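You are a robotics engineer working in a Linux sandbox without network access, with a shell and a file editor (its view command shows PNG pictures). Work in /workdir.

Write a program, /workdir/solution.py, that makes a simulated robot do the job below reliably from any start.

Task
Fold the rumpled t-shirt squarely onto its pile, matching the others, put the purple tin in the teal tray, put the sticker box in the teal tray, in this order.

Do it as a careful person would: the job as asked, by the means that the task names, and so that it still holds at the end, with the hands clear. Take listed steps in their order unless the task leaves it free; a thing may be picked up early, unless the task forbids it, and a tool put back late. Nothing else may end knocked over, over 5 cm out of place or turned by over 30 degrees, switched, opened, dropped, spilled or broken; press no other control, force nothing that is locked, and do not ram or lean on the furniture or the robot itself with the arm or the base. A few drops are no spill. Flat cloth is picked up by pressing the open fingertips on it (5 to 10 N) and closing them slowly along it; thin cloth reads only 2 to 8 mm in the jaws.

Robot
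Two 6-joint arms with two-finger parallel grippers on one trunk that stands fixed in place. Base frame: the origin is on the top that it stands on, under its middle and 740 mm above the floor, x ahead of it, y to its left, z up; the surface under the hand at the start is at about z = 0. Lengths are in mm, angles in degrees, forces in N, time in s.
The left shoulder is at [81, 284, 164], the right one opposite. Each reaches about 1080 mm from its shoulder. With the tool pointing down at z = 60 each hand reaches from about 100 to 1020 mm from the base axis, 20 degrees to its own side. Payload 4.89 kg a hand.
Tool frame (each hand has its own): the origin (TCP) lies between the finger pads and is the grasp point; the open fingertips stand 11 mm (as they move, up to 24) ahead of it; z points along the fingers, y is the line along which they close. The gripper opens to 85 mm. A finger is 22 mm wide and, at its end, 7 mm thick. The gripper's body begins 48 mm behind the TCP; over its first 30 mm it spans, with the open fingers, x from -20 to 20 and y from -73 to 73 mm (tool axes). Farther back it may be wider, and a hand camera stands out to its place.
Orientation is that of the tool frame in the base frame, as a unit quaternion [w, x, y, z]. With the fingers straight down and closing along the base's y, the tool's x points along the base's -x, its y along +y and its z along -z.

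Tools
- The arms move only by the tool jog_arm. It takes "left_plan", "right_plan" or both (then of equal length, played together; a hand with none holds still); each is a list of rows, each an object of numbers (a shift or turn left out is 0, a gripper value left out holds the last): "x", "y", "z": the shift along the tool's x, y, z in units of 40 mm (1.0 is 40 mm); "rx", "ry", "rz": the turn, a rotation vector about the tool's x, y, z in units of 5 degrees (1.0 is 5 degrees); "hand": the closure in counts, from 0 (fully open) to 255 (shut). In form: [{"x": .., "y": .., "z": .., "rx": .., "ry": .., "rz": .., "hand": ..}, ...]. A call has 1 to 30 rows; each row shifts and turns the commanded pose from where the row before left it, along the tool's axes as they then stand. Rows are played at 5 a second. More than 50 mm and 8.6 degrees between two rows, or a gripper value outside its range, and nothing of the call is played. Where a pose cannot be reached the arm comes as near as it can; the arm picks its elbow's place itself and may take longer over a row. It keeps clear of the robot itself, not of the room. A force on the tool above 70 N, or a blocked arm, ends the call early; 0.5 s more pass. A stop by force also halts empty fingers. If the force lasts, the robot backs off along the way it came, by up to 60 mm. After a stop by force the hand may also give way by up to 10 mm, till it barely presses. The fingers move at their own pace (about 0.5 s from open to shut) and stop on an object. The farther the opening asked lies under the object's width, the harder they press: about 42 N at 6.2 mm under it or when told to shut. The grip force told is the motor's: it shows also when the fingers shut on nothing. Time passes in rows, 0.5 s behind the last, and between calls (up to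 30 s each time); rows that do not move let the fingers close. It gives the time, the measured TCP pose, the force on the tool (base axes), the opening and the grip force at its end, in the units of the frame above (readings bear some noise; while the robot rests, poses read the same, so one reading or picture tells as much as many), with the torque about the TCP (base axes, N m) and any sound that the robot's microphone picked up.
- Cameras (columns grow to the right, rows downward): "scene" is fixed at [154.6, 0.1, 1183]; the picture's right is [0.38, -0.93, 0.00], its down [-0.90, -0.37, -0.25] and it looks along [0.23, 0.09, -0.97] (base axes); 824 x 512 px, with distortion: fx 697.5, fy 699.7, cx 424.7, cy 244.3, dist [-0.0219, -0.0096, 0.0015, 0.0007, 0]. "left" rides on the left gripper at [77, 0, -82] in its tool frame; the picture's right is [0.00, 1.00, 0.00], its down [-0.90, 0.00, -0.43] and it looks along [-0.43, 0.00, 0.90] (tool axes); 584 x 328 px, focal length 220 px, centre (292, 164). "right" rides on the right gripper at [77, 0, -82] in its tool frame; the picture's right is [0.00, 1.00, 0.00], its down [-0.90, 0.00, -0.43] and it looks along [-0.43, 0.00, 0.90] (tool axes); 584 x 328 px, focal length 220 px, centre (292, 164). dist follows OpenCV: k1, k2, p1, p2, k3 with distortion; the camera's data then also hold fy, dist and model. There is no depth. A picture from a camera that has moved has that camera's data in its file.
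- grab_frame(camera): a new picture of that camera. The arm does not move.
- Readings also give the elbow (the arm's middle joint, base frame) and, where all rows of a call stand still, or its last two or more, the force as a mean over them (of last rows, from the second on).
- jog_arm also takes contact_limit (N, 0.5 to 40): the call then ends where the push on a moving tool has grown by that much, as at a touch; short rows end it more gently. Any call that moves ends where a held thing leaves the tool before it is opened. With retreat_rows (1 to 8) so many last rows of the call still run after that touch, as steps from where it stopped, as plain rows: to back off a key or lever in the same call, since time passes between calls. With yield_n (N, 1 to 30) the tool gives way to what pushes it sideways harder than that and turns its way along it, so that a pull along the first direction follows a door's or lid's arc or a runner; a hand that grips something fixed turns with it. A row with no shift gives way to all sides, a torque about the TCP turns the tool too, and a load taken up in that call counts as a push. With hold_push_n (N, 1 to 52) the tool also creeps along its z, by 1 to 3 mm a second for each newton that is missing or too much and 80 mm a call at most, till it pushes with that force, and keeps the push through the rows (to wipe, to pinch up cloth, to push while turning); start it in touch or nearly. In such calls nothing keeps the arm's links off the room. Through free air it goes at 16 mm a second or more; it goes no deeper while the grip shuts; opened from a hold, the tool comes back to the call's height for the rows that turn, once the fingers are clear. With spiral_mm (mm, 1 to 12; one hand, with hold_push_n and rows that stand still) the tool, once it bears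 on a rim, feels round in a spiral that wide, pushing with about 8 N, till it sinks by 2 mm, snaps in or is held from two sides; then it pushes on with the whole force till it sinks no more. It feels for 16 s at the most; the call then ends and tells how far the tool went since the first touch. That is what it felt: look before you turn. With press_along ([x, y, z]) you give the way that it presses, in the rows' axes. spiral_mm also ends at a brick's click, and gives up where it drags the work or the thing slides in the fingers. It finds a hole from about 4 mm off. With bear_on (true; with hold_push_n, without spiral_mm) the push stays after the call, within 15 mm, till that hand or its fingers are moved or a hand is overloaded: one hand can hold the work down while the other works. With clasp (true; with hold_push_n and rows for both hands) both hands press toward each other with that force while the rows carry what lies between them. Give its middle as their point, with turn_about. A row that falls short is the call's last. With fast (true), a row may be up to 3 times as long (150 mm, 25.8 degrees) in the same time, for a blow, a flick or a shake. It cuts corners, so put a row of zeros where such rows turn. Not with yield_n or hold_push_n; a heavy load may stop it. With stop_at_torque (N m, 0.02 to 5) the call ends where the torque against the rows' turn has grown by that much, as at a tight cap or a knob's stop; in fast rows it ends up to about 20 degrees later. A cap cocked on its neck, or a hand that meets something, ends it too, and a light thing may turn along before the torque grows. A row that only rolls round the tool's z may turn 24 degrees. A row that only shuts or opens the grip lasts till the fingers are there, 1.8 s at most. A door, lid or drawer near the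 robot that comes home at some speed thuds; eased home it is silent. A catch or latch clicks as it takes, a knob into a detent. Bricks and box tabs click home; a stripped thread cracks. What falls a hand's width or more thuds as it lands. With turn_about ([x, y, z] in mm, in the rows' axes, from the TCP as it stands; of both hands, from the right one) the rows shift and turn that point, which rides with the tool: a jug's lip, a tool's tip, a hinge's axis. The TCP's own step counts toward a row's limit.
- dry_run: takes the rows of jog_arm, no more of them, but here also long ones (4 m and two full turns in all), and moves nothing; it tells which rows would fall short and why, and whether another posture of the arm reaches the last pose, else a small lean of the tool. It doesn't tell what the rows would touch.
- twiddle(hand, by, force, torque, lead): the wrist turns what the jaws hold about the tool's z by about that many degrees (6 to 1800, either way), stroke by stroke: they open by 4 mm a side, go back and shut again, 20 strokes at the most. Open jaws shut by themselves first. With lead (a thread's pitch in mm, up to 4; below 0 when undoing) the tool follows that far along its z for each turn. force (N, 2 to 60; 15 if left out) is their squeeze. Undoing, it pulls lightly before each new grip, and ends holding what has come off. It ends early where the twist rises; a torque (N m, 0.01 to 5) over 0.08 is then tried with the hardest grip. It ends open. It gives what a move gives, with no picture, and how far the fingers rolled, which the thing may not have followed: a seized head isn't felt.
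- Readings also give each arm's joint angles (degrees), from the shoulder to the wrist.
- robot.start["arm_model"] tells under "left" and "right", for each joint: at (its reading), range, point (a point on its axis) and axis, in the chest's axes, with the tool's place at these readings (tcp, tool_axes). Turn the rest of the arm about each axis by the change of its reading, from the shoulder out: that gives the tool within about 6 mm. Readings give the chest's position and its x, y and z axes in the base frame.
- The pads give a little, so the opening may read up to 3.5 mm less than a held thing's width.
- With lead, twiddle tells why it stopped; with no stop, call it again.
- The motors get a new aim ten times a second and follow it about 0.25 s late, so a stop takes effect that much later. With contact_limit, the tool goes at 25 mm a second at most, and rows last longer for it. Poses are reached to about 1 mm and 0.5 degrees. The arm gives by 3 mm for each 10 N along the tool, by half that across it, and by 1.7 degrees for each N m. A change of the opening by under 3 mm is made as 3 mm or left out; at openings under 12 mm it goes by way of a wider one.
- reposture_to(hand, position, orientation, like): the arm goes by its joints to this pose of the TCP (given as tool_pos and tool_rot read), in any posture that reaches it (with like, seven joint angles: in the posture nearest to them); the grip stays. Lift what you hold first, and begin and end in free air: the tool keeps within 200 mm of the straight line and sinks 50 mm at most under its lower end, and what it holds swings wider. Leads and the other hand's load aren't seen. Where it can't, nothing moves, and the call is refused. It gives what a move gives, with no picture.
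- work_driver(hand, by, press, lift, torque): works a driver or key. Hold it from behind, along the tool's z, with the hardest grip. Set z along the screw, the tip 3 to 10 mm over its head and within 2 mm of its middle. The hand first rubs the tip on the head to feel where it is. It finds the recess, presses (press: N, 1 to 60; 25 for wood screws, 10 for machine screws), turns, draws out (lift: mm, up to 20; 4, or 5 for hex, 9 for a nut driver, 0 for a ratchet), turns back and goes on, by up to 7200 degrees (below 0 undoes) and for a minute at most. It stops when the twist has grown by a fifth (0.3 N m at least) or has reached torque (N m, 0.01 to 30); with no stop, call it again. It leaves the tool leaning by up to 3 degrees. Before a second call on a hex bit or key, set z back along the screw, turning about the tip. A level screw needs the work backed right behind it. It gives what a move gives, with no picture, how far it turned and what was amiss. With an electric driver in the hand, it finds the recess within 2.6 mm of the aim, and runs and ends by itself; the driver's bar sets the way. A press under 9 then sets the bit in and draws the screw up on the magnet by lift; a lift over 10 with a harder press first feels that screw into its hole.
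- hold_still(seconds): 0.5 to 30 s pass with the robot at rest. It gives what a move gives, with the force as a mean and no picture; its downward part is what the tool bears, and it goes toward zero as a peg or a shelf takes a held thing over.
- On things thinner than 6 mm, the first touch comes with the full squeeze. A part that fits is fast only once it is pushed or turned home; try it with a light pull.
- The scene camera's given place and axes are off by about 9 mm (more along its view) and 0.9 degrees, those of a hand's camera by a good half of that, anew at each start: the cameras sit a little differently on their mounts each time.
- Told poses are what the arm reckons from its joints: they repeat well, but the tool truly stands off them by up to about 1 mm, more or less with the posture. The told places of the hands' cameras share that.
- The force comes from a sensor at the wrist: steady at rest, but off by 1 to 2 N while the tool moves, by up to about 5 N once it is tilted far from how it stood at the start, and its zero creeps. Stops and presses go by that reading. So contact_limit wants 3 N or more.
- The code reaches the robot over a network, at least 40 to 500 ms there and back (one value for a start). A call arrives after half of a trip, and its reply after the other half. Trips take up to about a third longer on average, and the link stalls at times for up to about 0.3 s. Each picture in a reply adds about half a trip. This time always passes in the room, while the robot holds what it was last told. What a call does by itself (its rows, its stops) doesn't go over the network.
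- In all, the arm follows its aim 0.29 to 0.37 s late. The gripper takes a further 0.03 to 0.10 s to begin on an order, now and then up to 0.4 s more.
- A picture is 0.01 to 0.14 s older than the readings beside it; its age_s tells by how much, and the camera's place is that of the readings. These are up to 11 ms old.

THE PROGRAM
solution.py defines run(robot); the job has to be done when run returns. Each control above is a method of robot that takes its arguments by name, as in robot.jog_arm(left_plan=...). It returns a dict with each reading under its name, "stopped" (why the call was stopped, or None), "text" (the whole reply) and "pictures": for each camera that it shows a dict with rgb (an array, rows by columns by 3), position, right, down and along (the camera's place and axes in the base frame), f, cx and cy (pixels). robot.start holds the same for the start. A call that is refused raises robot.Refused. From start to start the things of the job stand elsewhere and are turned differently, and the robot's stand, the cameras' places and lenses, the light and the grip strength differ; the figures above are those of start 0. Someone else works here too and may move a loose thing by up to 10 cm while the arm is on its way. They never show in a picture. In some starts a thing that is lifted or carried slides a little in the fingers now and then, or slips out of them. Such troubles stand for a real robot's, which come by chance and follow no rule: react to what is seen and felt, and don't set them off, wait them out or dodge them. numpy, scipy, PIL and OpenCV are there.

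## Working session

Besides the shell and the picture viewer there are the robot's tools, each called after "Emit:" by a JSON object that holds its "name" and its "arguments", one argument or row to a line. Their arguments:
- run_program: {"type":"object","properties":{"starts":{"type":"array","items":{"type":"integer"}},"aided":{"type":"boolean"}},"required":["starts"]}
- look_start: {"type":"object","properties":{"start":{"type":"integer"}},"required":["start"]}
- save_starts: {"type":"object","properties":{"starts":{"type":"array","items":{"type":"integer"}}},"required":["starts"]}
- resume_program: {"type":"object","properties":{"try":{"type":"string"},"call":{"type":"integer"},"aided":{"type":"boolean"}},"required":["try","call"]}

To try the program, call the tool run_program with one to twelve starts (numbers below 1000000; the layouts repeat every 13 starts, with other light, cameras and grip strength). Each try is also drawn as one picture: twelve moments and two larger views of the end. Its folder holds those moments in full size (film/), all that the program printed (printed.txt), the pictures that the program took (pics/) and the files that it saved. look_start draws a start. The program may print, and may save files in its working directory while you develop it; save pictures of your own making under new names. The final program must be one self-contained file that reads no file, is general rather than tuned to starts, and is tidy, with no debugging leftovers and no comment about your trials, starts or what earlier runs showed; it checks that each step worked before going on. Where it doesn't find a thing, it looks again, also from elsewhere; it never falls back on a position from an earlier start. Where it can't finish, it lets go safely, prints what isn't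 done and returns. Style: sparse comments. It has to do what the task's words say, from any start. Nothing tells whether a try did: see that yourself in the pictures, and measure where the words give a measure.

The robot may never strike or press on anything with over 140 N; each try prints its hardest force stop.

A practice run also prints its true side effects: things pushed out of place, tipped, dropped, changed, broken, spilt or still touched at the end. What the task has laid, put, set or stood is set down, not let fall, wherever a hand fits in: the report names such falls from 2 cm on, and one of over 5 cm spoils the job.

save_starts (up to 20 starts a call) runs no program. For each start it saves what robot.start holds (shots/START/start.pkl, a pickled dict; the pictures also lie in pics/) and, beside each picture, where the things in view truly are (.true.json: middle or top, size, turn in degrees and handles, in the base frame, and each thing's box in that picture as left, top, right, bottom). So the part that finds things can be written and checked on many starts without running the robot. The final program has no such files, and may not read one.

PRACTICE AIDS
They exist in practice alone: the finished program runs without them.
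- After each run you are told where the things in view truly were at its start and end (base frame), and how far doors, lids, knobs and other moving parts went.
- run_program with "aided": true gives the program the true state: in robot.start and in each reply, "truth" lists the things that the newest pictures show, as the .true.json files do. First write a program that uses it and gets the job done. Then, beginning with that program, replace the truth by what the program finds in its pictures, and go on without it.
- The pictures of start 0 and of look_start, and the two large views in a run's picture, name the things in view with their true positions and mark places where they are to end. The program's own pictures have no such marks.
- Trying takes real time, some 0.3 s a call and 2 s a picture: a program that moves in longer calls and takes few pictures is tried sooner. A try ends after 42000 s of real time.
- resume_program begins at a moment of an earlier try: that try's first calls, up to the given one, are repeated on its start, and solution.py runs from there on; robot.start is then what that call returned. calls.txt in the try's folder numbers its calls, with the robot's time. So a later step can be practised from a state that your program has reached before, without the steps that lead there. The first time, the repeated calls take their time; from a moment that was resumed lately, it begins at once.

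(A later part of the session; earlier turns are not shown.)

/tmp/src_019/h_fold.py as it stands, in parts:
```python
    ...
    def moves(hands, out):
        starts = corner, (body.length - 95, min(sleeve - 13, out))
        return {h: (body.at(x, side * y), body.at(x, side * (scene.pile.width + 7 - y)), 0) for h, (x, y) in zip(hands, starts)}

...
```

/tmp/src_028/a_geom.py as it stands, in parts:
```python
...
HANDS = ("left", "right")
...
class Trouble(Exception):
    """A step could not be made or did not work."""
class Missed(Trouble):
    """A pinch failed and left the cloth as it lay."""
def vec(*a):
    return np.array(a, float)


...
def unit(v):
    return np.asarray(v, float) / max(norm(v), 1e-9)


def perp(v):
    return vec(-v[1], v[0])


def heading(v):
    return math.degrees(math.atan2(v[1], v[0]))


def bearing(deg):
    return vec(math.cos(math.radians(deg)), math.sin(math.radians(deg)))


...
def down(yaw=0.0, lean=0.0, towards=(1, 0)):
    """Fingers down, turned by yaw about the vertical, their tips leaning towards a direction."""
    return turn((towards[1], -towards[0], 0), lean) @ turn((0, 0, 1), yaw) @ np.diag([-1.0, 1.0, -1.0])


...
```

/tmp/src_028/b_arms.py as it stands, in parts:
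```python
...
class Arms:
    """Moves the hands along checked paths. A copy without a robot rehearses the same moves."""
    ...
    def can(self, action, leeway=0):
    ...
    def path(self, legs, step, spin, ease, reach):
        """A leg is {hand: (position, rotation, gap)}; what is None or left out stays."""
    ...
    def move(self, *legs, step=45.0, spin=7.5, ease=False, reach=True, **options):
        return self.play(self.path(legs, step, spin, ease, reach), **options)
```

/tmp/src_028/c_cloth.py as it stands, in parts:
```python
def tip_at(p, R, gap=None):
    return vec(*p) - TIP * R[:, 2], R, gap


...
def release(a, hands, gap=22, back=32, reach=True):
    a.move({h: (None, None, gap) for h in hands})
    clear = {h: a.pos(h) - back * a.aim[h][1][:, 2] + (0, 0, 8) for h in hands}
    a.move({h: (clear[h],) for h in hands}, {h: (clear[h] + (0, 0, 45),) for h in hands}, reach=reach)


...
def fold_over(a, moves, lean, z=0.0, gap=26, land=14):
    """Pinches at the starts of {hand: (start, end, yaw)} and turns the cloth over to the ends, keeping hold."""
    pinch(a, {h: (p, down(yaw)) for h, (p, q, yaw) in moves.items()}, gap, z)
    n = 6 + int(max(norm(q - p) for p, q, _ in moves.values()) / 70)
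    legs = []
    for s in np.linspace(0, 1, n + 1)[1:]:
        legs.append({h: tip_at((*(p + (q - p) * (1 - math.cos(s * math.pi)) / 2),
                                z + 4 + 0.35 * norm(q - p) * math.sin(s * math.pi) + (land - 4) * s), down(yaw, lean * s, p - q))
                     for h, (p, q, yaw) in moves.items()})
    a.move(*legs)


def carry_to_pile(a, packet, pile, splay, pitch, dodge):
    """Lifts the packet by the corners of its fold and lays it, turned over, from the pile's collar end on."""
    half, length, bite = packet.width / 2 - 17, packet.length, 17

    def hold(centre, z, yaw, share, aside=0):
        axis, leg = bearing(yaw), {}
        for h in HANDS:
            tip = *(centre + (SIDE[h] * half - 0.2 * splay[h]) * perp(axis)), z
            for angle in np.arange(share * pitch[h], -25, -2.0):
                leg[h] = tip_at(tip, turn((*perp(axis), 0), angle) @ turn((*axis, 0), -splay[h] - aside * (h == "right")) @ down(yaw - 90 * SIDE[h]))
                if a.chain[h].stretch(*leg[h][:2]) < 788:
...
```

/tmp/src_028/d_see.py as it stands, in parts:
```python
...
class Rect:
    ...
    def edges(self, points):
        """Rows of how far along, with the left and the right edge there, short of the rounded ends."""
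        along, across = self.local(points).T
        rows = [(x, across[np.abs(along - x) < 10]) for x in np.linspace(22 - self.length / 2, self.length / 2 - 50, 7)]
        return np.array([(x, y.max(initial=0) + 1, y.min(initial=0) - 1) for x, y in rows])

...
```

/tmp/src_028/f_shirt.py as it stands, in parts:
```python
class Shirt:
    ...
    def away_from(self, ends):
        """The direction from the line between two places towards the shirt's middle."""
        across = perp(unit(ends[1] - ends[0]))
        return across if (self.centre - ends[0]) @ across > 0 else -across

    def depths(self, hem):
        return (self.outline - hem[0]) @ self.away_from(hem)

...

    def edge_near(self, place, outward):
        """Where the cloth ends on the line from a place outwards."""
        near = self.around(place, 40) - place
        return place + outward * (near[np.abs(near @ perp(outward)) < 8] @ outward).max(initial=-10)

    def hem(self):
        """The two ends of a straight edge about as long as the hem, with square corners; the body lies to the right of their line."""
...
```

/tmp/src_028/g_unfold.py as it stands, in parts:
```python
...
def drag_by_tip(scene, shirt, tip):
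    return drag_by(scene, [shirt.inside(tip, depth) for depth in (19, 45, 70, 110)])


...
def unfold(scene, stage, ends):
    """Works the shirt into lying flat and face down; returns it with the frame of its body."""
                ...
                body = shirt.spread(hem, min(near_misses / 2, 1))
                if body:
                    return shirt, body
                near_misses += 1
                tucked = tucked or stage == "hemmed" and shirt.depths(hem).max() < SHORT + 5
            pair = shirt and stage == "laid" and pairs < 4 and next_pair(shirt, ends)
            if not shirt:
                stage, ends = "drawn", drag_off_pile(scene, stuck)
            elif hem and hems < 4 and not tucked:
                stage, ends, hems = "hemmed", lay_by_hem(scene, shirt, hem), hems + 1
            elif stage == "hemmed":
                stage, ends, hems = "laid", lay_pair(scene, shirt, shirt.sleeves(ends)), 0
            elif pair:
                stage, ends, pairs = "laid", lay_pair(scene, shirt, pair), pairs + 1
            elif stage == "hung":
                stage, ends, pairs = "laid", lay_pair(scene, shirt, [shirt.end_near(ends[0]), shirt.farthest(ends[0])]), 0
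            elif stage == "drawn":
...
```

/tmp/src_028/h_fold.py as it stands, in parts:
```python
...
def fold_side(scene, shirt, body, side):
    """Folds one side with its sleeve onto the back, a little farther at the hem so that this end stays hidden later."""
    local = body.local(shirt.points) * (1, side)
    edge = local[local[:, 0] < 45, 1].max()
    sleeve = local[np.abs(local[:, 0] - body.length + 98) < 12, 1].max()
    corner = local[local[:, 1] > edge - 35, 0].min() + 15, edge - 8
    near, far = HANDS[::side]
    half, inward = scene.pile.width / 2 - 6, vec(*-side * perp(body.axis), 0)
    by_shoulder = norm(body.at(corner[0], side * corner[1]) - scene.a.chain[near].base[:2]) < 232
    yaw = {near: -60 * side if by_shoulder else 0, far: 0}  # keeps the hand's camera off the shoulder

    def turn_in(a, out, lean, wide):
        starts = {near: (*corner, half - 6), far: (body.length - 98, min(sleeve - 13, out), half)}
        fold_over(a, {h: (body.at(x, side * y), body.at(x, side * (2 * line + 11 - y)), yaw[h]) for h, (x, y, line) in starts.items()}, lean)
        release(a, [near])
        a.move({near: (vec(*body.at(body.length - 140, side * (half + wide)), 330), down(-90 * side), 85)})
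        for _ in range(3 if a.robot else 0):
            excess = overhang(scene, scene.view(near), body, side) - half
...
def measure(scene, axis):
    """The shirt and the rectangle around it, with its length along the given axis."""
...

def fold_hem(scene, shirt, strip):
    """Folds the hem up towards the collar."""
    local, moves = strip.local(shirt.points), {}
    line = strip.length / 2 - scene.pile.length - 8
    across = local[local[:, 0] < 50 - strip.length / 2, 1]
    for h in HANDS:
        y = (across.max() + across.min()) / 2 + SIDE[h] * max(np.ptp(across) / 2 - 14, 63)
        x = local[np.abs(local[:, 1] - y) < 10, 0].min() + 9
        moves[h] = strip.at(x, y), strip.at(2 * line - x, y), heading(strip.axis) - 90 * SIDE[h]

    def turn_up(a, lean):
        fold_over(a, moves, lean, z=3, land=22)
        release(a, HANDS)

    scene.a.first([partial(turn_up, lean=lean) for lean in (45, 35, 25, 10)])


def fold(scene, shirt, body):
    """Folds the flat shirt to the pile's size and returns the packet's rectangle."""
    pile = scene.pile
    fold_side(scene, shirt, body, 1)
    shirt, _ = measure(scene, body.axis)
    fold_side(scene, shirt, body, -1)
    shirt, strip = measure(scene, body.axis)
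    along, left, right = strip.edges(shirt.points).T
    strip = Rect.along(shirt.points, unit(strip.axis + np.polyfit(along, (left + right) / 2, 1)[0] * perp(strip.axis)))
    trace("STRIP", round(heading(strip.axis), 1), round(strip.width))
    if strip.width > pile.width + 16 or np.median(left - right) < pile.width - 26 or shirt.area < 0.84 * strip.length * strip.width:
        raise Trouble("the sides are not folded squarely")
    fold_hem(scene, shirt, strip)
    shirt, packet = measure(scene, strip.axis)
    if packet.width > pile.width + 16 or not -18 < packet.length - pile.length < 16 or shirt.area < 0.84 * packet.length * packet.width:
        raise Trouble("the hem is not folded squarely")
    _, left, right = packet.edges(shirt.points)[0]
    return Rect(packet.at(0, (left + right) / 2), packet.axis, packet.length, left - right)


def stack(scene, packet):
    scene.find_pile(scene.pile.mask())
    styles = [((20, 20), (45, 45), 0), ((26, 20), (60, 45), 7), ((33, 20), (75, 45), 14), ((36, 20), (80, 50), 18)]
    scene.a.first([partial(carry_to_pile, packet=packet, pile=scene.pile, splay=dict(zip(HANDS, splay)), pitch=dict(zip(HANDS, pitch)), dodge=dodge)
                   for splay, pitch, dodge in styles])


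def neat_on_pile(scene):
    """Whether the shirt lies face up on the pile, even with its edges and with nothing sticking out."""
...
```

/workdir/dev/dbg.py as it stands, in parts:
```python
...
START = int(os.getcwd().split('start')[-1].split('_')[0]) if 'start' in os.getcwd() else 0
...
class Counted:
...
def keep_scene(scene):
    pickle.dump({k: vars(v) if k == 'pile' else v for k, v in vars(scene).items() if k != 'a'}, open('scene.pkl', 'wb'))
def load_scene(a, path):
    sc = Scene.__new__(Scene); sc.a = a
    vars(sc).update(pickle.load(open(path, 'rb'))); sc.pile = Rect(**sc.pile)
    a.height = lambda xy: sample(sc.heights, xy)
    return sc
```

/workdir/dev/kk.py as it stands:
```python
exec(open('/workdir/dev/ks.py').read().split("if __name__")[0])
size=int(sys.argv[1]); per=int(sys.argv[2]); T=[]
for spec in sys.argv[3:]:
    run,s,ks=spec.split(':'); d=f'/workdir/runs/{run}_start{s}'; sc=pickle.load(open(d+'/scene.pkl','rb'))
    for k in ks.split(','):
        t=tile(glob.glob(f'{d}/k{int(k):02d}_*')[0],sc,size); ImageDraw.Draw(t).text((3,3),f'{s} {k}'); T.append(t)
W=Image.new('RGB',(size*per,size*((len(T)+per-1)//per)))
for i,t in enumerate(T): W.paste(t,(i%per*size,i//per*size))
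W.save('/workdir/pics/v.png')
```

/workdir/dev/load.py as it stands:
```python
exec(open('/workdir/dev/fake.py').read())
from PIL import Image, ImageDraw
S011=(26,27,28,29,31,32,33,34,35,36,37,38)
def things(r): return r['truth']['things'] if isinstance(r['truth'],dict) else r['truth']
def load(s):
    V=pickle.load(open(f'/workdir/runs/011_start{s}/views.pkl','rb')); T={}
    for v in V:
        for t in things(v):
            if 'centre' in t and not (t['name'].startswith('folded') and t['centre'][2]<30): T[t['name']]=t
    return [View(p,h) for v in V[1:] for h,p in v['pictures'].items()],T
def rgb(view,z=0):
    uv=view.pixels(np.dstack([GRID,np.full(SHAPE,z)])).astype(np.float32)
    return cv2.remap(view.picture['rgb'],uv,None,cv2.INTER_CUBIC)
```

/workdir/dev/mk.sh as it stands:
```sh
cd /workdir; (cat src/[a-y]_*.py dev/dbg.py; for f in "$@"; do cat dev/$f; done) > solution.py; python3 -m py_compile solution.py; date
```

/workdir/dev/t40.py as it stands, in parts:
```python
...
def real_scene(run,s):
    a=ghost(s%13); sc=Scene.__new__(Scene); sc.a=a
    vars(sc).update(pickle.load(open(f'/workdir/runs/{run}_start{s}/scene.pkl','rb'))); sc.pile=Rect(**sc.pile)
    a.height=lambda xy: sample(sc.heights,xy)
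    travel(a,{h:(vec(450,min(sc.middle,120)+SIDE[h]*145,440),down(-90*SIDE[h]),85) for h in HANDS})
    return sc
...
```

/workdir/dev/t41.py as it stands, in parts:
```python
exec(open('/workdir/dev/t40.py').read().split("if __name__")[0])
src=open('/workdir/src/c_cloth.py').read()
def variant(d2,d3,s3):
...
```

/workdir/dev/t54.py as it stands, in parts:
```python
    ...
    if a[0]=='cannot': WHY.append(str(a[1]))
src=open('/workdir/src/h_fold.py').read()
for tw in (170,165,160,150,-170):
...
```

View /workdir/pics/v.png

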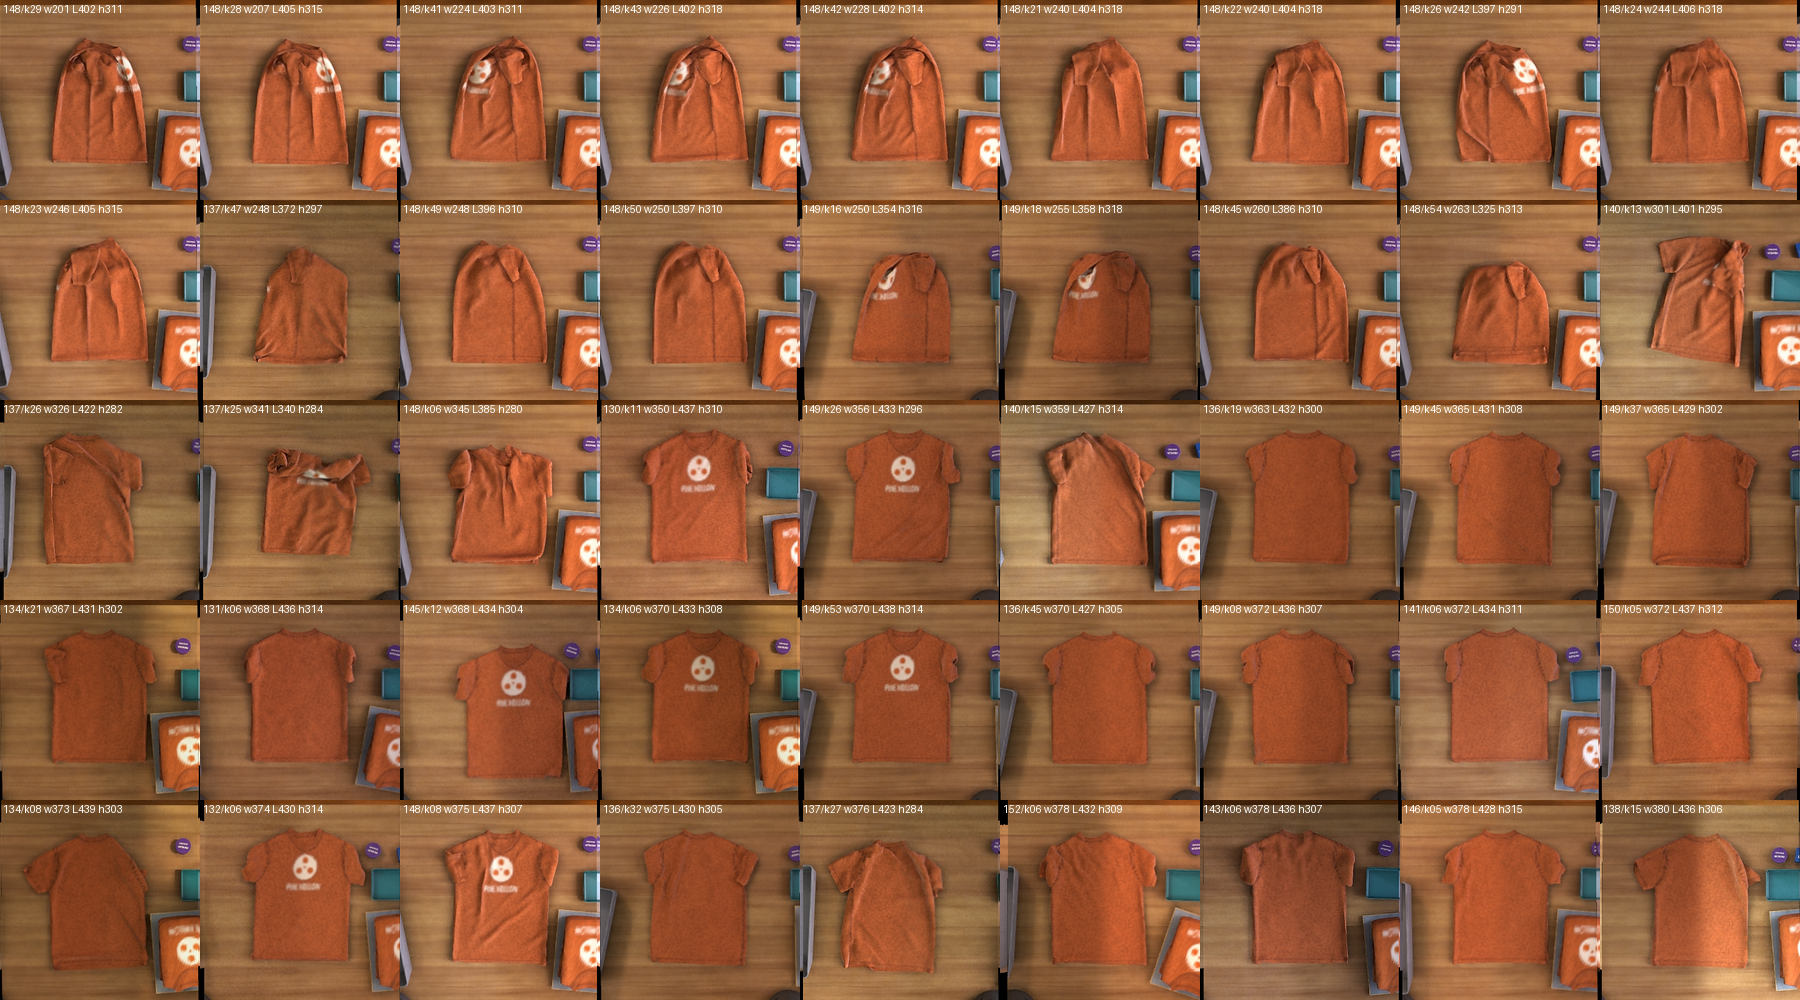

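```bash
cd /workdir; diff -r src /tmp/src_028 && echo same; python3 -c "
import pickle
for o in pickle.load(open('/tmp/rolled.pkl','rb'))[:20]: print(round(o[0]),round(o[1]),o[2][14:],round(o[3]))"; head -3 runs/025_start137/calls.txt; grep -n "KEEP" runs/023_start137/log.txt | head -12 | cut -c1-80;  grep -n "KEEP" runs/023_start136/log.txt | head -12 | cut -c1-80
```

```text
same
201 402 028_start148/k29_651_shirt.pkl 311
207 405 028_start148/k28_630_shirt.pkl 315
224 403 028_start148/k41_921_shirt.pkl 311
226 402 028_start148/k43_962_shirt.pkl 318
228 402 028_start148/k42_942_shirt.pkl 314
240 404 028_start148/k21_480_shirt.pkl 318
240 404 028_start148/k22_500_shirt.pkl 318
242 397 028_start148/k26_588_shirt.pkl 291
244 406 028_start148/k24_542_shirt.pkl 318
246 405 028_start148/k23_521_shirt.pkl 315
248 372 023_start137/k47_shirt.pkl 297
248 396 028_start148/k49_1091_shirt.pkl 310
250 397 028_start148/k50_1111_shirt.pkl 310
250 354 028_start149/k16_357_shirt.pkl 316
255 358 028_start149/k18_398_shirt.pkl 318
260 386 028_start148/k45_1007_shirt.pkl 310
263 325 028_start148/k54_1196_shirt.pkl 313
301 401 023_start140/k13_shirt.pkl 295
326 422 023_start137/k26_shirt.pkl 282
341 340 023_start137/k25_shirt.pkl 284
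1 0.2 s dry_run
2 4.0 s jog_arm
3 4.1 s grab_frame
8:KEEP 1 pile call 23 t 32.4 
11:KEEP 2 shirt call 27 t 37.3 None
24:KEEP 3 shirt call 44 t 66.6 None
38:KEEP 4 shirt call 62 t 99.8 None
56:KEEP 5 shirt call 84 t 138.6 None
73:KEEP 6 shirt call 105 t 181.4 None
86:KEEP 7 edge call 116 t 200.3 
89:KEEP 8 edge call 119 t 202.4 
92:KEEP 9 edge call 122 t 204.4 
98:KEEP 10 shirt call 130 t 212.0 None
111:KEEP 11 edge call 144 t 246.0 
114:KEEP 12 edge call 147 t 248.1 
8:KEEP 1 pile call 23 t 33.2 
11:KEEP 2 shirt call 27 t 38.0 None
24:KEEP 3 shirt call 44 t 64.8 None
38:KEEP 4 shirt call 62 t 105.1 None
61:KEEP 5 shirt call 85 t 149.9 None
100:KEEP 6 shirt call 106 t 192.9 None
147:KEEP 7 shirt call 127 t 237.9 None
164:KEEP 8 shirt call 148 t 281.5 None
178:KEEP 9 edge call 159 t 306.0 
184:KEEP 10 shirt call 167 t 313.6 None
208:KEEP 11 shirt call 190 t 323.2 None
222:KEEP 12 shirt call 208 t 358.9 None
```

```bash
cd /workdir && python3 - <<'E'
def sub(p,a,b):
    s=open(p).read(); assert s.count(a)==1,(p,a,s.count(a)); open(p,'w').write(s.replace(a,b))
H='/workdir/src/h_fold.py'
sub(H,'-60 * side if by_shoulder','-168 * side if by_shoulder')
sub(H,'''def fold_hem(scene, shirt, strip):
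    """Folds the hem up towards the collar."""''','''def measure_strip(scene, axis):
    """The shirt with both sides folded in, and its rectangle along the middle line."""
    shirt, strip = measure(scene, axis)
    along, left, right = strip.edges(shirt.points).T
    strip = Rect.along(shirt.points, unit(strip.axis + np.polyfit(along, (left + right) / 2, 1)[0] * perp(strip.axis)))
    trace("STRIP", round(heading(strip.axis), 1), round(strip.width))
    if strip.width > scene.pile.width + 16 or np.median(left - right) < scene.pile.width - 33 or shirt.area < 0.84 * strip.length * strip.width:
        raise Trouble("the sides are not folded squarely")
    return shirt, strip


def fold_hem(scene, shirt, strip, bite):
    """Folds the hem up towards the collar."""''')
sub(H,"< 10, 0].min() + 9\n","< 10, 0].min() + bite\n")
sub(H,'''    shirt, strip = measure(scene, body.axis)
    along, left, right = strip.edges(shirt.points).T
    strip = Rect.along(shirt.points, unit(strip.axis + np.polyfit(along, (left + right) / 2, 1)[0] * perp(strip.axis)))
    trace("STRIP", round(heading(strip.axis), 1), round(strip.width))
    if strip.width > pile.width + 16 or np.median(left - right) < pile.width - 26 or shirt.area < 0.84 * strip.length * strip.width:
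        raise Trouble("the sides are not folded squarely")
    fold_hem(scene, shirt, strip)
''','''    for bite in (9, 18, 26):
        shirt, strip = measure_strip(scene, body.axis)
        with suppress(Missed):
            fold_hem(scene, shirt, strip, bite)
            break
''')
C='/workdir/src/c_cloth.py'
sub(C,'''                     for h, (p, q, yaw) in moves.items()})
    a.move(*legs)
''','''                     for h, (p, q, yaw) in moves.items()})
    try:
        a.move(*legs)
    except Trouble:
        if all(map(a.holds, moves)):
            raise
        a.move({h: tip_at((*p, z + 12), down(yaw)) for h, (p, q, yaw) in moves.items()})
        release(a, moves)
        raise Missed("the cloth slipped out of a hand")
''')
F='/workdir/src/f_shirt.py'
sub(F,'''    def edge_near(self''','''    def rolled(self, hem):
        """Whether the shirt has rolled about its length, so that the sleeves lie above and below the body."""
        shoulders = self.outline[self.depths(hem) > 0.75 * self.depths(hem).max()]
        return np.ptp(shoulders @ unit(hem[1] - hem[0])) < 285

    def edge_near(self''')
G='/workdir/src/g_unfold.py'
sub(G,'''            elif hem and hems < 4 and not tucked:''','''            elif hem and stage == "hemmed" and shirt.away_from(hem)[0] > 0.9 and shirt.rolled(hem):
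                stage, ends = "drawn", drag_by_tip(scene, shirt, hem[attempt % 2])
            elif hem and hems < 4 and not tucked:''')
E
cat > dev/t56.py <<'E'
exec(open('/workdir/dev/t40.py').read().split("if __name__")[0])
def trace(*a): pass
for run,s in [('023',x) for x in range(130,142)]+[('024',12)]:
    sc=real_scene(run,s); out=[]
    for w in (148,156,164):
      o=[]
      for splay,pitch,dodge in [((20, 20), (45, 45), 0), ((26, 20), (60, 45), 7), ((33, 20), (75, 45), 14), ((36, 20), (80, 50), 18)]:
        act=partial(carry_to_pile,packet=Rect(vec(540,sc.middle),bearing(2.5),225,w),pile=sc.pile,splay=dict(zip(HANDS,splay)),pitch=dict(zip(HANDS,pitch)),dodge=dodge)
        o.append(2 if sc.a.can(act) else int(sc.a.can(act,10)))
      out.append(o)
    print(s,s%13,out)
E
time python3 dev/t56.py
```

```text
130 0 [[0, 0, 1, 0], [1, 1, 2, 1], [2, 2, 2, 1]]
131 1 [[0, 0, 1, 0], [1, 1, 2, 1], [2, 2, 2, 1]]
132 2 [[0, 0, 1, 0], [1, 1, 2, 1], [2, 2, 2, 1]]
133 3 [[0, 0, 1, 0], [1, 1, 2, 1], [2, 2, 2, 1]]
134 4 [[0, 0, 1, 0], [1, 1, 2, 1], [2, 2, 2, 1]]
135 5 [[0, 0, 1, 0], [1, 1, 2, 1], [2, 2, 2, 1]]
136 6 [[0, 0, 1, 0], [0, 0, 2, 1], [0, 0, 2, 1]]
137 7 [[0, 0, 1, 0], [0, 0, 2, 1], [0, 0, 2, 1]]
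138 8 [[0, 0, 1, 0], [1, 1, 2, 1], [2, 2, 2, 1]]
139 9 [[0, 0, 0, 0], [1, 1, 1, 0], [2, 2, 2, 1]]
140 10 [[0, 0, 1, 0], [1, 1, 2, 1], [2, 2, 2, 1]]
141 11 [[0, 0, 1, 0], [1, 1, 2, 1], [2, 2, 2, 1]]
12 12 [[0, 0, 1, 0], [1, 1, 2, 1], [2, 2, 2, 1]]
real	1m21.871s
user	1m21.678s
sys	0m0.128s
```

```bash
cd /workdir && sed -i 's|half, length, bite = packet.width / 2 - 17, packet.length, 17|half, length, bite = max(packet.width / 2 - 17, 65), packet.length, 17|' src/c_cloth.py && grep -n "half, length, bite" src/c_cloth.py && cat > dev/e18.py <<'E'


def run(robot):
    a = Arms(Counted(robot))
    scene = load_scene(a, glob.glob(f'/workdir/runs/02[38]_start{START}/scene.pkl')[0])
    keep_scene(scene)
    shirt, body = unfold(scene, "hemmed", [vec(250, scene.middle + 140), vec(250, scene.middle - 140)])
    stack(scene, fold(scene, shirt, body))
    trace(neat_on_pile(scene))
import glob
E
sh dev/mk.sh e18.py; sed -n 100,108p runs/023_start137/calls.txt; python3 - <<'E'
import glob,os
s,k=149,16
f=glob.glob(f'/workdir/runs/028_start{s}/k{k}_*')[0]; n=int(os.path.basename(f).split('_')[1])
L=open(f'/workdir/runs/028_start{s}/calls.txt').read().split('\n')
pics=sorted({int(os.path.basename(p).split('_')[0]) for p in glob.glob(f'/workdir/runs/028_start{s}/pics/*.png')})[1:]
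grabs=[i for i,l in enumerate(L) if 'grab' in l]
i=grabs[pics.index(n)]; print(L[i-3:i+3])
E
```

```text
125:    half, length, bite = max(packet.width / 2 - 17, 65), packet.length, 17
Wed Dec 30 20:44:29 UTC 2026
100 174.4 s dry_run
101 175.4 s jog_arm
102 175.6 s dry_run
103 181.4 s jog_arm
104 181.6 s grab_frame
105 181.8 s grab_frame
106 182.9 s dry_run
107 183.1 s dry_run
108 186.7 s jog_arm
['310 575.7 s jog_arm', '311 575.9 s dry_run', '312 581.9 s jog_arm', '313 582.1 s grab_frame', '314 582.3 s grab_frame', '315 584.4 s dry_run']
```

Emit:
{"name": "resume_program", "arguments": {
  "try": "023_start137",
  "call": 105,
  "aided": true
}}

```text
start 137: the program ran to its end; ended at 335 s after 95 calls; force stops 0; side effects: none; picture: runs/029_start137/film.png
truly, at the start (base frame, mm): orange t-shirt middle [512.0, -159.0, 32.0], its own corners (two of the hem, then the upper outer ends) [[591.0, -155.0, 1.0], [519.0, -164.0, 1.0], [463.0, -61.0, 1.0], [567.0, -236.0, 1.0]], the middle of its top edge [428.0, -137.0, 5.0], 20% lying open; purple tin middle [607.0, -439.0, 9.0], turned 81.0 degrees; tee tray top [476.0, -519.0, 4.0], turned 93.0 degrees; sticker box middle [576.0, -555.0, 10.0], turned 90.0 degrees; folded orange t-shirt middle [258.0, -566.0, 43.0], turned 84.0 degrees; shirt basket middle [379.0, 293.0, 45.0], turned 178.0 degrees; folded orange t-shirt middle [260.0, -553.0, 22.0], turned 81.0 degrees
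truly, at the end (base frame, mm): orange t-shirt middle [274.0, -564.0, 68.0], its own corners (two of the hem, then the upper outer ends) [[181.0, -611.0, 55.0], [210.0, -510.0, 59.0], [248.0, -507.0, 75.0], [238.0, -540.0, 64.0]], the middle of its top edge [150.0, -546.0, 55.0], 29% lying open; purple tin middle [607.0, -439.0, 9.0], turned 81.0 degrees; tee tray top [476.0, -519.0, 4.0], turned 93.0 degrees; sticker box middle [576.0, -555.0, 10.0], turned 90.0 degrees; teal tray middle [476.0, -519.0, 11.0], turned 93.0 degrees; folded orange t-shirt middle [258.0, -566.0, 43.0], turned 84.0 degrees; folded orange t-shirt middle [260.0, -553.0, 22.0], turned 81.0 degrees; shirt board middle [259.0, -562.0, 6.0], turned 83.0 degrees; shirt basket middle [379.0, 293.0, 45.0], turned 178.0 degrees
```

```bash
cd /workdir; grep -E "spread|STRIP|RECT|EXCESS|TROUBLE|PILE|VETO|True|False" runs/029_start137/log.txt | grep -v "^KEEP\|^   " | cut -c1-250; ls runs/029_start137 | grep pkl; python3 dev/kk.py 400 4 025:137:7,8 029:137:$(ls runs/029_start137 | grep -E "shirt|stacked" | cut -c2-3 | tr '\n' ',' | sed 's/,$//')
```

```text
STAGE 0 hemmed area 136352.0 hem [[222, -270], [210, 34]] up False L 436
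spread [216, -118] 2.2 L 436 W 304 neck -1 full 0.997 sleeves 198 creased 0.01 slack 0.0
EXCESS 1 10.4 sleeve 169 out 165 lean 15
EXCESS 1 4.7 sleeve 169 out 165 lean 15
EXCESS 1 2.7 sleeve 169 out 165 lean 15
RECT [429, -172] 2.2 449 318 0.751 [[-203.0, 149.0, -92.0], [-140.0, 154.0, -94.0], [-77.0, 158.0, -92.0], [-14.0, 158.0, -92.0], [49.0, 156.0, -131.0], [112.0, 145.0, -159.0], [175.0, 139.0, -75.0]]
EXCESS -1 12.6 sleeve 213 out 205 lean 45
EXCESS -1 2.8 sleeve 213 out 205 lean 45
RECT [423, -109] 2.2 448 190 0.892 [[-202.0, 78.0, -90.0], [-139.0, 84.0, -95.0], [-77.0, 92.0, -93.0], [-14.0, 93.0, -91.0], [49.0, 93.0, -88.0], [111.0, 90.0, -86.0], [174.0, 84.0, -78.0]]
STRIP 3.7 187
RECT [527, -101] 3.7 225 188 0.891 [[-91.0, 94.0, -93.0], [-65.0, 93.0, -93.0], [-40.0, 89.0, -94.0], [-14.0, 87.0, -94.0], [12.0, 86.0, -94.0], [37.0, 84.0, -93.0], [63.0, 82.0, -90.0]]
PILE over [[far, left], [near, right]] [[2.0, 6.0], [4.0, 8.0]] bulge [6, 6] aside -7 logo 4732 [-3.50589507 -7.24352333] top 38.0
True
k01_shirt.pkl
k02_edge.pkl
k03_edge.pkl
k04_edge.pkl
k05_shirt.pkl
k06_edge.pkl
k07_edge.pkl
k08_shirt.pkl
k09_shirt.pkl
k10_pile.pkl
k11_stacked.pkl
scene.pkl
```

View /workdir/pics/v.png

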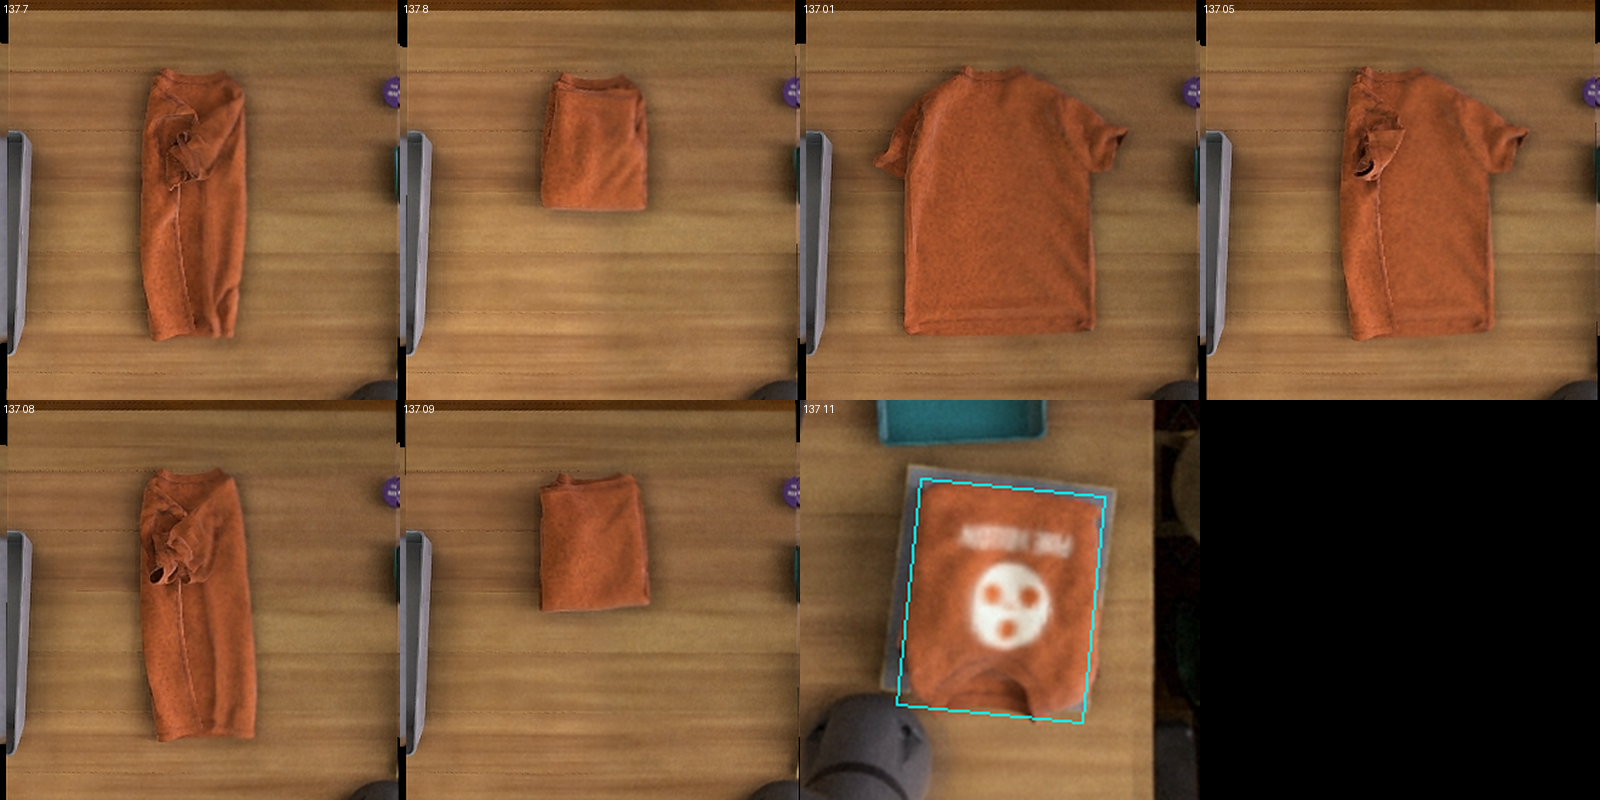

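```bash
cd /workdir && echo "PATIENCE = 1400" > dev/e19.py && sh dev/mk.sh e18.py e19.py && ls runs/02[38]_start149/scene.pkl
```

```text
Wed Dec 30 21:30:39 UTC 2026
runs/028_start149/scene.pkl
```

Emit:
{"name": "resume_program", "arguments": {
  "try": "028_start149",
  "call": 314,
  "aided": true
}}

```text
start 149: the program ran to its end; ended at 1213 s after 319 calls; force stops 0; side effects: none; picture: runs/030_start149/film.png
truly, at the start (base frame, mm): orange t-shirt middle [518.0, -141.0, 32.0], its own corners (two of the hem, then the upper outer ends) [[439.0, -145.0, 1.0], [511.0, -136.0, 1.0], [567.0, -239.0, 1.0], [463.0, -64.0, 1.0]], the middle of its top edge [602.0, -163.0, 5.0], 20% lying open; purple tin middle [580.0, -444.0, 9.0], turned 102.0 degrees; tee tray top [480.0, -510.0, 4.0], turned 90.0 degrees; sticker box middle [604.0, -543.0, 10.0], turned 78.0 degrees; teal tray middle [480.0, -510.0, 11.0], turned 90.0 degrees; folded orange t-shirt middle [282.0, -557.0, 43.0], turned 92.0 degrees; folded orange t-shirt middle [282.0, -550.0, 22.0], turned 90.0 degrees; shirt board middle [283.0, -552.0, 6.0], turned 91.0 degrees; shirt basket middle [333.0, 297.0, 45.0], turned 169.0 degrees
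truly, at the end (base frame, mm): orange t-shirt middle [303.0, -559.0, 68.0], its own corners (two of the hem, then the upper outer ends) [[227.0, -618.0, 58.0], [218.0, -540.0, 61.0], [291.0, -586.0, 76.0], [273.0, -552.0, 75.0]], the middle of its top edge [187.0, -581.0, 55.0], 27% lying open; purple tin middle [580.0, -444.0, 9.0], turned 102.0 degrees; tee tray top [480.0, -510.0, 4.0], turned 90.0 degrees; sticker box middle [604.0, -543.0, 10.0], turned 78.0 degrees; teal tray middle [480.0, -510.0, 11.0], turned 90.0 degrees; folded orange t-shirt middle [284.0, -558.0, 43.0], turned 93.0 degrees; folded orange t-shirt middle [282.0, -550.0, 22.0], turned 90.0 degrees; shirt board middle [283.0, -552.0, 6.0], turned 91.0 degrees; shirt basket middle [333.0, 297.0, 45.0], turned 169.0 degrees
```

```bash
cd /workdir; grep -E "STAGE|spread|STRIP|RECT|EXCESS|TROUBLE|PILE|VETO|^True|^False" runs/030_start149/log.txt | grep -v "^KEEP\|^   " | cut -c1-250; python3 dev/ks.py 030 149 225
```

```text
STAGE 0 hemmed area 94884.0 hem [[230, -288], [233, 28]] up True L 355
STAGE 1 drawn area 62488.0 hem None up None L None
STAGE 2 hung area 45728.0 hem None up None L None
STAGE 3 laid area 70768.0 hem None up None L None
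STAGE 4 laid area 81696.0 hem [[257, 43], [571, 47]] up False L 348
STAGE 5 hemmed area 90832.0 hem [[239, -288], [232, 23]] up False L 371
spread [235, -133] -2.7 L 371 W 311 neck -27 full 0.815 sleeves 158 creased 0.164 slack 0.0
STAGE 6 drawn area 45492.0 hem None up None L None
STAGE 7 hung area 45252.0 hem None up None L None
STAGE 8 laid area 113536.0 hem [[593, -258], [278, -274]] up False L 344
STAGE 9 hemmed area 137780.0 hem [[231, -285], [237, 25]] up True L 431
STAGE 10 hemmed area 133492.0 hem [[239, 16], [551, 52]] up True L 419
STAGE 11 hemmed area 138532.0 hem [[233, -286], [219, 14]] up False L 433
spread [226, -136] 3.5 L 433 W 300 neck 6 full 1.0 sleeves 205 creased 0.0 slack 0.5
EXCESS 1 6.4 sleeve 201 out 205 lean 15
EXCESS 1 2.6 sleeve 201 out 205 lean 15
RECT [437, -183] 3.5 449 301 0.797 [[-203.0, 142.0, -93.0], [-140.0, 146.0, -94.0], [-77.0, 149.0, -96.0], [-14.0, 150.0, -98.0], [49.0, 150.0, -118.0], [112.0, 146.0, -148.0], [175.0, 142.0, -110.0]]
EXCESS -1 9.2 sleeve 209 out 205 lean 45
EXCESS -1 2.0 sleeve 209 out 205 lean 45
RECT [426, -123] 3.5 455 176 0.903 [[-206.0, 76.0, -80.0], [-142.0, 82.0, -82.0], [-78.0, 86.0, -86.0], [-14.0, 86.0, -87.0], [50.0, 88.0, -86.0], [114.0, 87.0, -88.0], [178.0, 84.0, -82.0]]
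STRIP 3.8 176
RECT [534, -120] 3.8 223 181 0.907 [[-89.0, 89.0, -86.0], [-64.0, 90.0, -86.0], [-39.0, 90.0, -87.0], [-14.0, 90.0, -89.0], [11.0, 90.0, -90.0], [36.0, 89.0, -90.0], [61.0, 88.0, -87.0]]
PILE over [[far, left], [near, right]] [[3.0, -2.0], [2.0, 19.0]] bulge [2, 14] aside -12 logo 4444 [  8.05891883 -11.9040084 ] top 36.0
False
```

View /workdir/pics/v.png

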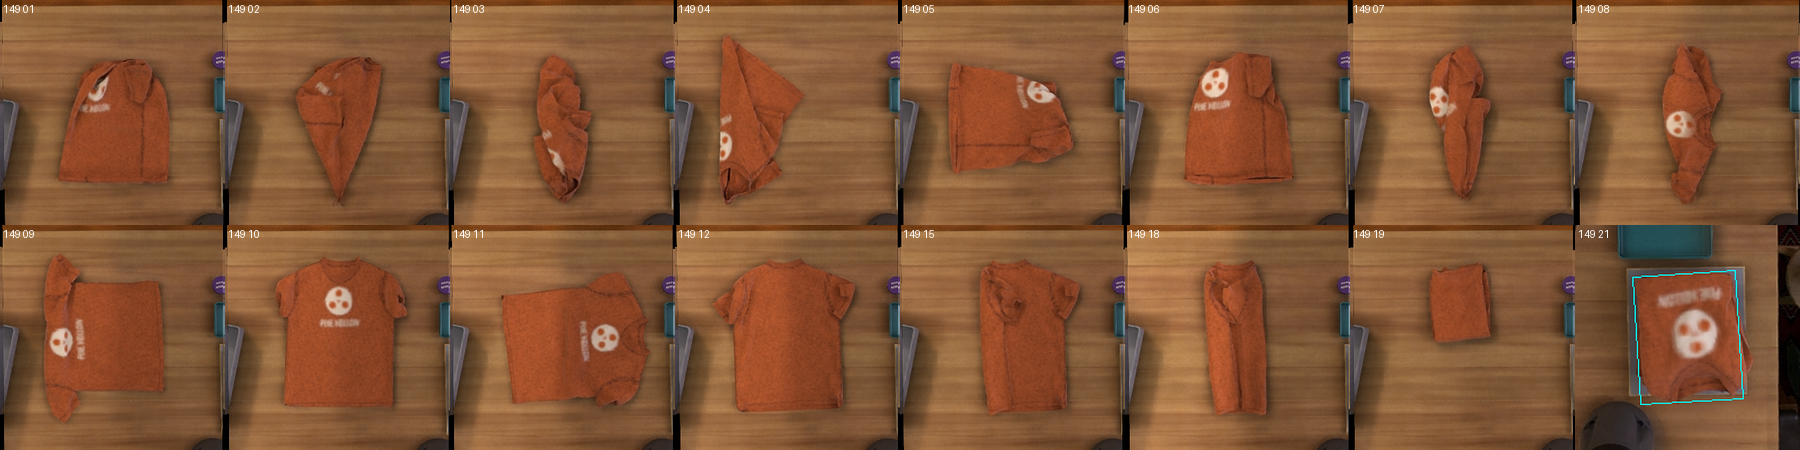

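```bash
cd /workdir && awk '/KEEP 20/,0' runs/030_start149/log.txt | grep -v "^cannot" | cut -c1-330; python3 dev/kk.py 450 4 030:149:19,21 028:149:59,61 028:150:8,10 028:146:8,10; ls runs/030_start149/film
```

```text
KEEP 20 pile call 297 t 1164.7 
    #300 t=1170.4 w=74100 n=14  | l [434, -50, 109] e=[0, -2, -3] F=[-1.0, 1.0, 1.4] g=40.8/0.1 | r [443, -191, 106] e=[-1, 0, -6] F=[-1.5, 0.5, 0.1] g=40.8/0.1  
           [[636, -115, 8], [615, -96, 4], [520, -146, 9], [540, -90, 8]] [628, -123, 2] 0.25 40.0
    #301 t=1171.6 w=74104 n=2  | l [434, -49, 58] e=[0, -1, -3] F=[-1.6, 1.1, 1.2] g=40.8/0.0 | r [443, -191, 56] e=[-1, 0, -5] F=[-2.1, 0.8, 0.5] g=40.8/0.1  
           [[636, -115, 8], [615, -96, 4], [520, -146, 9], [540, -90, 8]] [628, -123, 2] 0.25 40.0
    #302 t=1173.2 w=74118 n=2 {'contact_limit': 12} | l [434, -50, 38] e=[-1, -1, -3] F=[-0.9, 0.7, 1.2] g=40.8/0.0 | r [443, -191, 36] e=[-1, 0, -5] F=[-1.9, 1.1, 0.4] g=40.8/0.0  
           [[636, -115, 8], [615, -96, 4], [519, -146, 9], [539, -89, 8]] [627, -123, 2] 0.25 37.0
    #303 t=1181.7 w=74278 n=8 {'hold_push_n': 9.5} | l [436, -55, 32] e=[1, -7, -9] F=[-0.1, 1.4, 10.7] g=7.6/16.4 | r [444, -193, 33] e=[0, -3, -8] F=[-2.8, 2.1, 8.9] g=7.2/21.4  
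           [[622, -119, 8], [602, -97, 4], [510, -148, 9], [529, -92, 8]] [615, -124, 2] 0.23 35.0
    #304 t=1184.3 w=74318 n=9  | l [505, -45, 304] e=[0, -2, -5] F=[-1.4, 0.1, 1.0] g=7.6/14.8 | r [514, -186, 307] e=[0, 0, -3] F=[-2.2, 1.3, -0.2] g=6.8/19.2  
           [[537, -164, 95], [520, -105, 114], [503, -149, 191], [500, -97, 172]] [504, -133, 78] 0.09 304.0
    #305 t=1189.3 w=74412 n=16  | l [234, -456, 291] e=[-1, 0, -4] F=[-0.6, 1.3, -0.1] g=7.2/14.0 | r [239, -594, 302] e=[0, 1, -2] F=[-2.0, 0.1, -1.6] g=6.0/17.1  
           [[249, -586, 87], [224, -512, 111], [205, -561, 190], [203, -509, 172]] [197, -540, 83] 0.09 297.0
    #306 t=1191.1 w=74447 n=5  | l [192, -483, 281] e=[-1, 0, -4] F=[-0.9, 1.3, 0.2] g=6.8/12.9 | r [196, -620, 293] e=[0, 1, -1] F=[-1.8, 0.2, -2.2] g=6.0/17.1  
           [[193, -621, 78], [170, -540, 103], [156, -590, 183], [154, -540, 164]] [137, -569, 78] 0.09 289.0
    #307 t=1192.5 w=74469 n=3  | l [192, -483, 281] e=[-1, 0, -4] F=[-1.0, 1.2, 0.1] g=6.8/12.9 | r [197, -620, 293] e=[0, 1, -1] F=[-1.6, 0.5, -2.1] g=6.0/17.3  
           [[198, -619, 78], [174, -540, 103], [158, -589, 182], [157, -539, 163]] [142, -568, 77] 0.09 289.0
    #308 t=1196.3 w=74536 n=15  | l [394, -470, 76] e=[-1, 0, -4] F=[-3.2, 0.6, 4.0] g=7.2/14.3 | r [401, -627, 86] e=[0, 0, -1] F=[-2.2, -0.5, 0.6] g=6.0/16.6  
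           [[227, -618, 58], [219, -540, 62], [293, -586, 75], [275, -552, 74]] [188, -581, 55] 0.26 90.0
    #309 t=1197.9 w=74564 n=1  | l [395, -470, 75] e=[0, 0, -4] F=[0.0, 1.9, 2.9] g=30.4/0.0 | r [401, -627, 85] e=[0, 0, -2] F=[-0.9, -1.9, -1.7] g=30.0/0.1  
           [[227, -618, 56], [218, -540, 59], [291, -586, 75], [273, -552, 74]] [187, -580, 53] 0.27 93.0
    #310 t=1200.1 w=74583 n=2  | l [413, -452, 143] e=[-3, 0, -6] F=[-2.2, 1.2, 1.1] g=30.0/0.1 | r [418, -635, 164] e=[0, 0, -2] F=[-1.0, -2.4, -2.3] g=30.0/0.1  
           [[227, -618, 58], [218, -540, 61], [291, -586, 76], [273, -552, 75]] [187, -581, 55] 0.27 93.0
    #313 t=1201.5 w=74584 n=1  | l [413, -452, 164] e=[-2, 0, -6] F=[-1.2, 1.6, 0.9] g=30.0/0.0  
           [[227, -618, 58], [218, -540, 61], [291, -586, 76], [273, -552, 75]] [187, -581, 55] 0.27 93.0
    #314 t=1207.0 w=74589 n=19  | l [402, 283, 467] e=[2, -2, -3] F=[-0.1, 0.3, -0.4] g=30.0/0.0  
           [[227, -618, 58], [218, -540, 61], [291, -586, 76], [273, -552, 75]] [187, -581, 55] 0.27 93.0
    #315 t=1210.6 w=74591 n=14  | r [444, -624, 338] e=[1, 1, -2] F=[-1.1, -0.9, -2.2] g=85.2/0.1  
           [[227, -618, 58], [218, -540, 61], [291, -586, 76], [273, -552, 75]] [187, -581, 55] 0.27 93.0
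    #318 t=1212.8 w=74594 n=5  | r [443, -484, 338] e=[0, 1, -2] F=[-1.4, -1.7, -1.7] g=85.2/0.1  
           [[227, -618, 58], [218, -540, 61], [291, -586, 76], [273, -552, 75]] [187, -581, 55] 0.27 93.0
KEEP 21 stacked call 319 t 1212.8 {'name': 'orange t-shirt', 'centre': [303.0, -559.0, 68.0], 'corners': [[190.0, -484.0, 64.0], [207.0, -655.0, 65.0], [400.0, -630.0, 62.0], [392.0, -462.0, 65.0]], 'top_z': 93.0, 'own_corners': [[227.0, -618.0, 58.0], [218.0, -540.0, 61.0], [291.0, -586.0, 76.0], [273.0, -552.0, 75.0]], 'lies_o
PILE over [[far, left], [near, right]] [[3.0, -2.0], [2.0, 19.0]] bulge [2, 14] aside -12 logo 4444 [  8.05891883 -11.9040084 ] top 36.0
False
00_0s.png
01_43s.png
02_79s.png
03_136s.png
04_202s.png
05_292s.png
06_409s.png
07_565s.png
08_735s.png
09_909s.png
10_1064s.png
11_1213s.png
```

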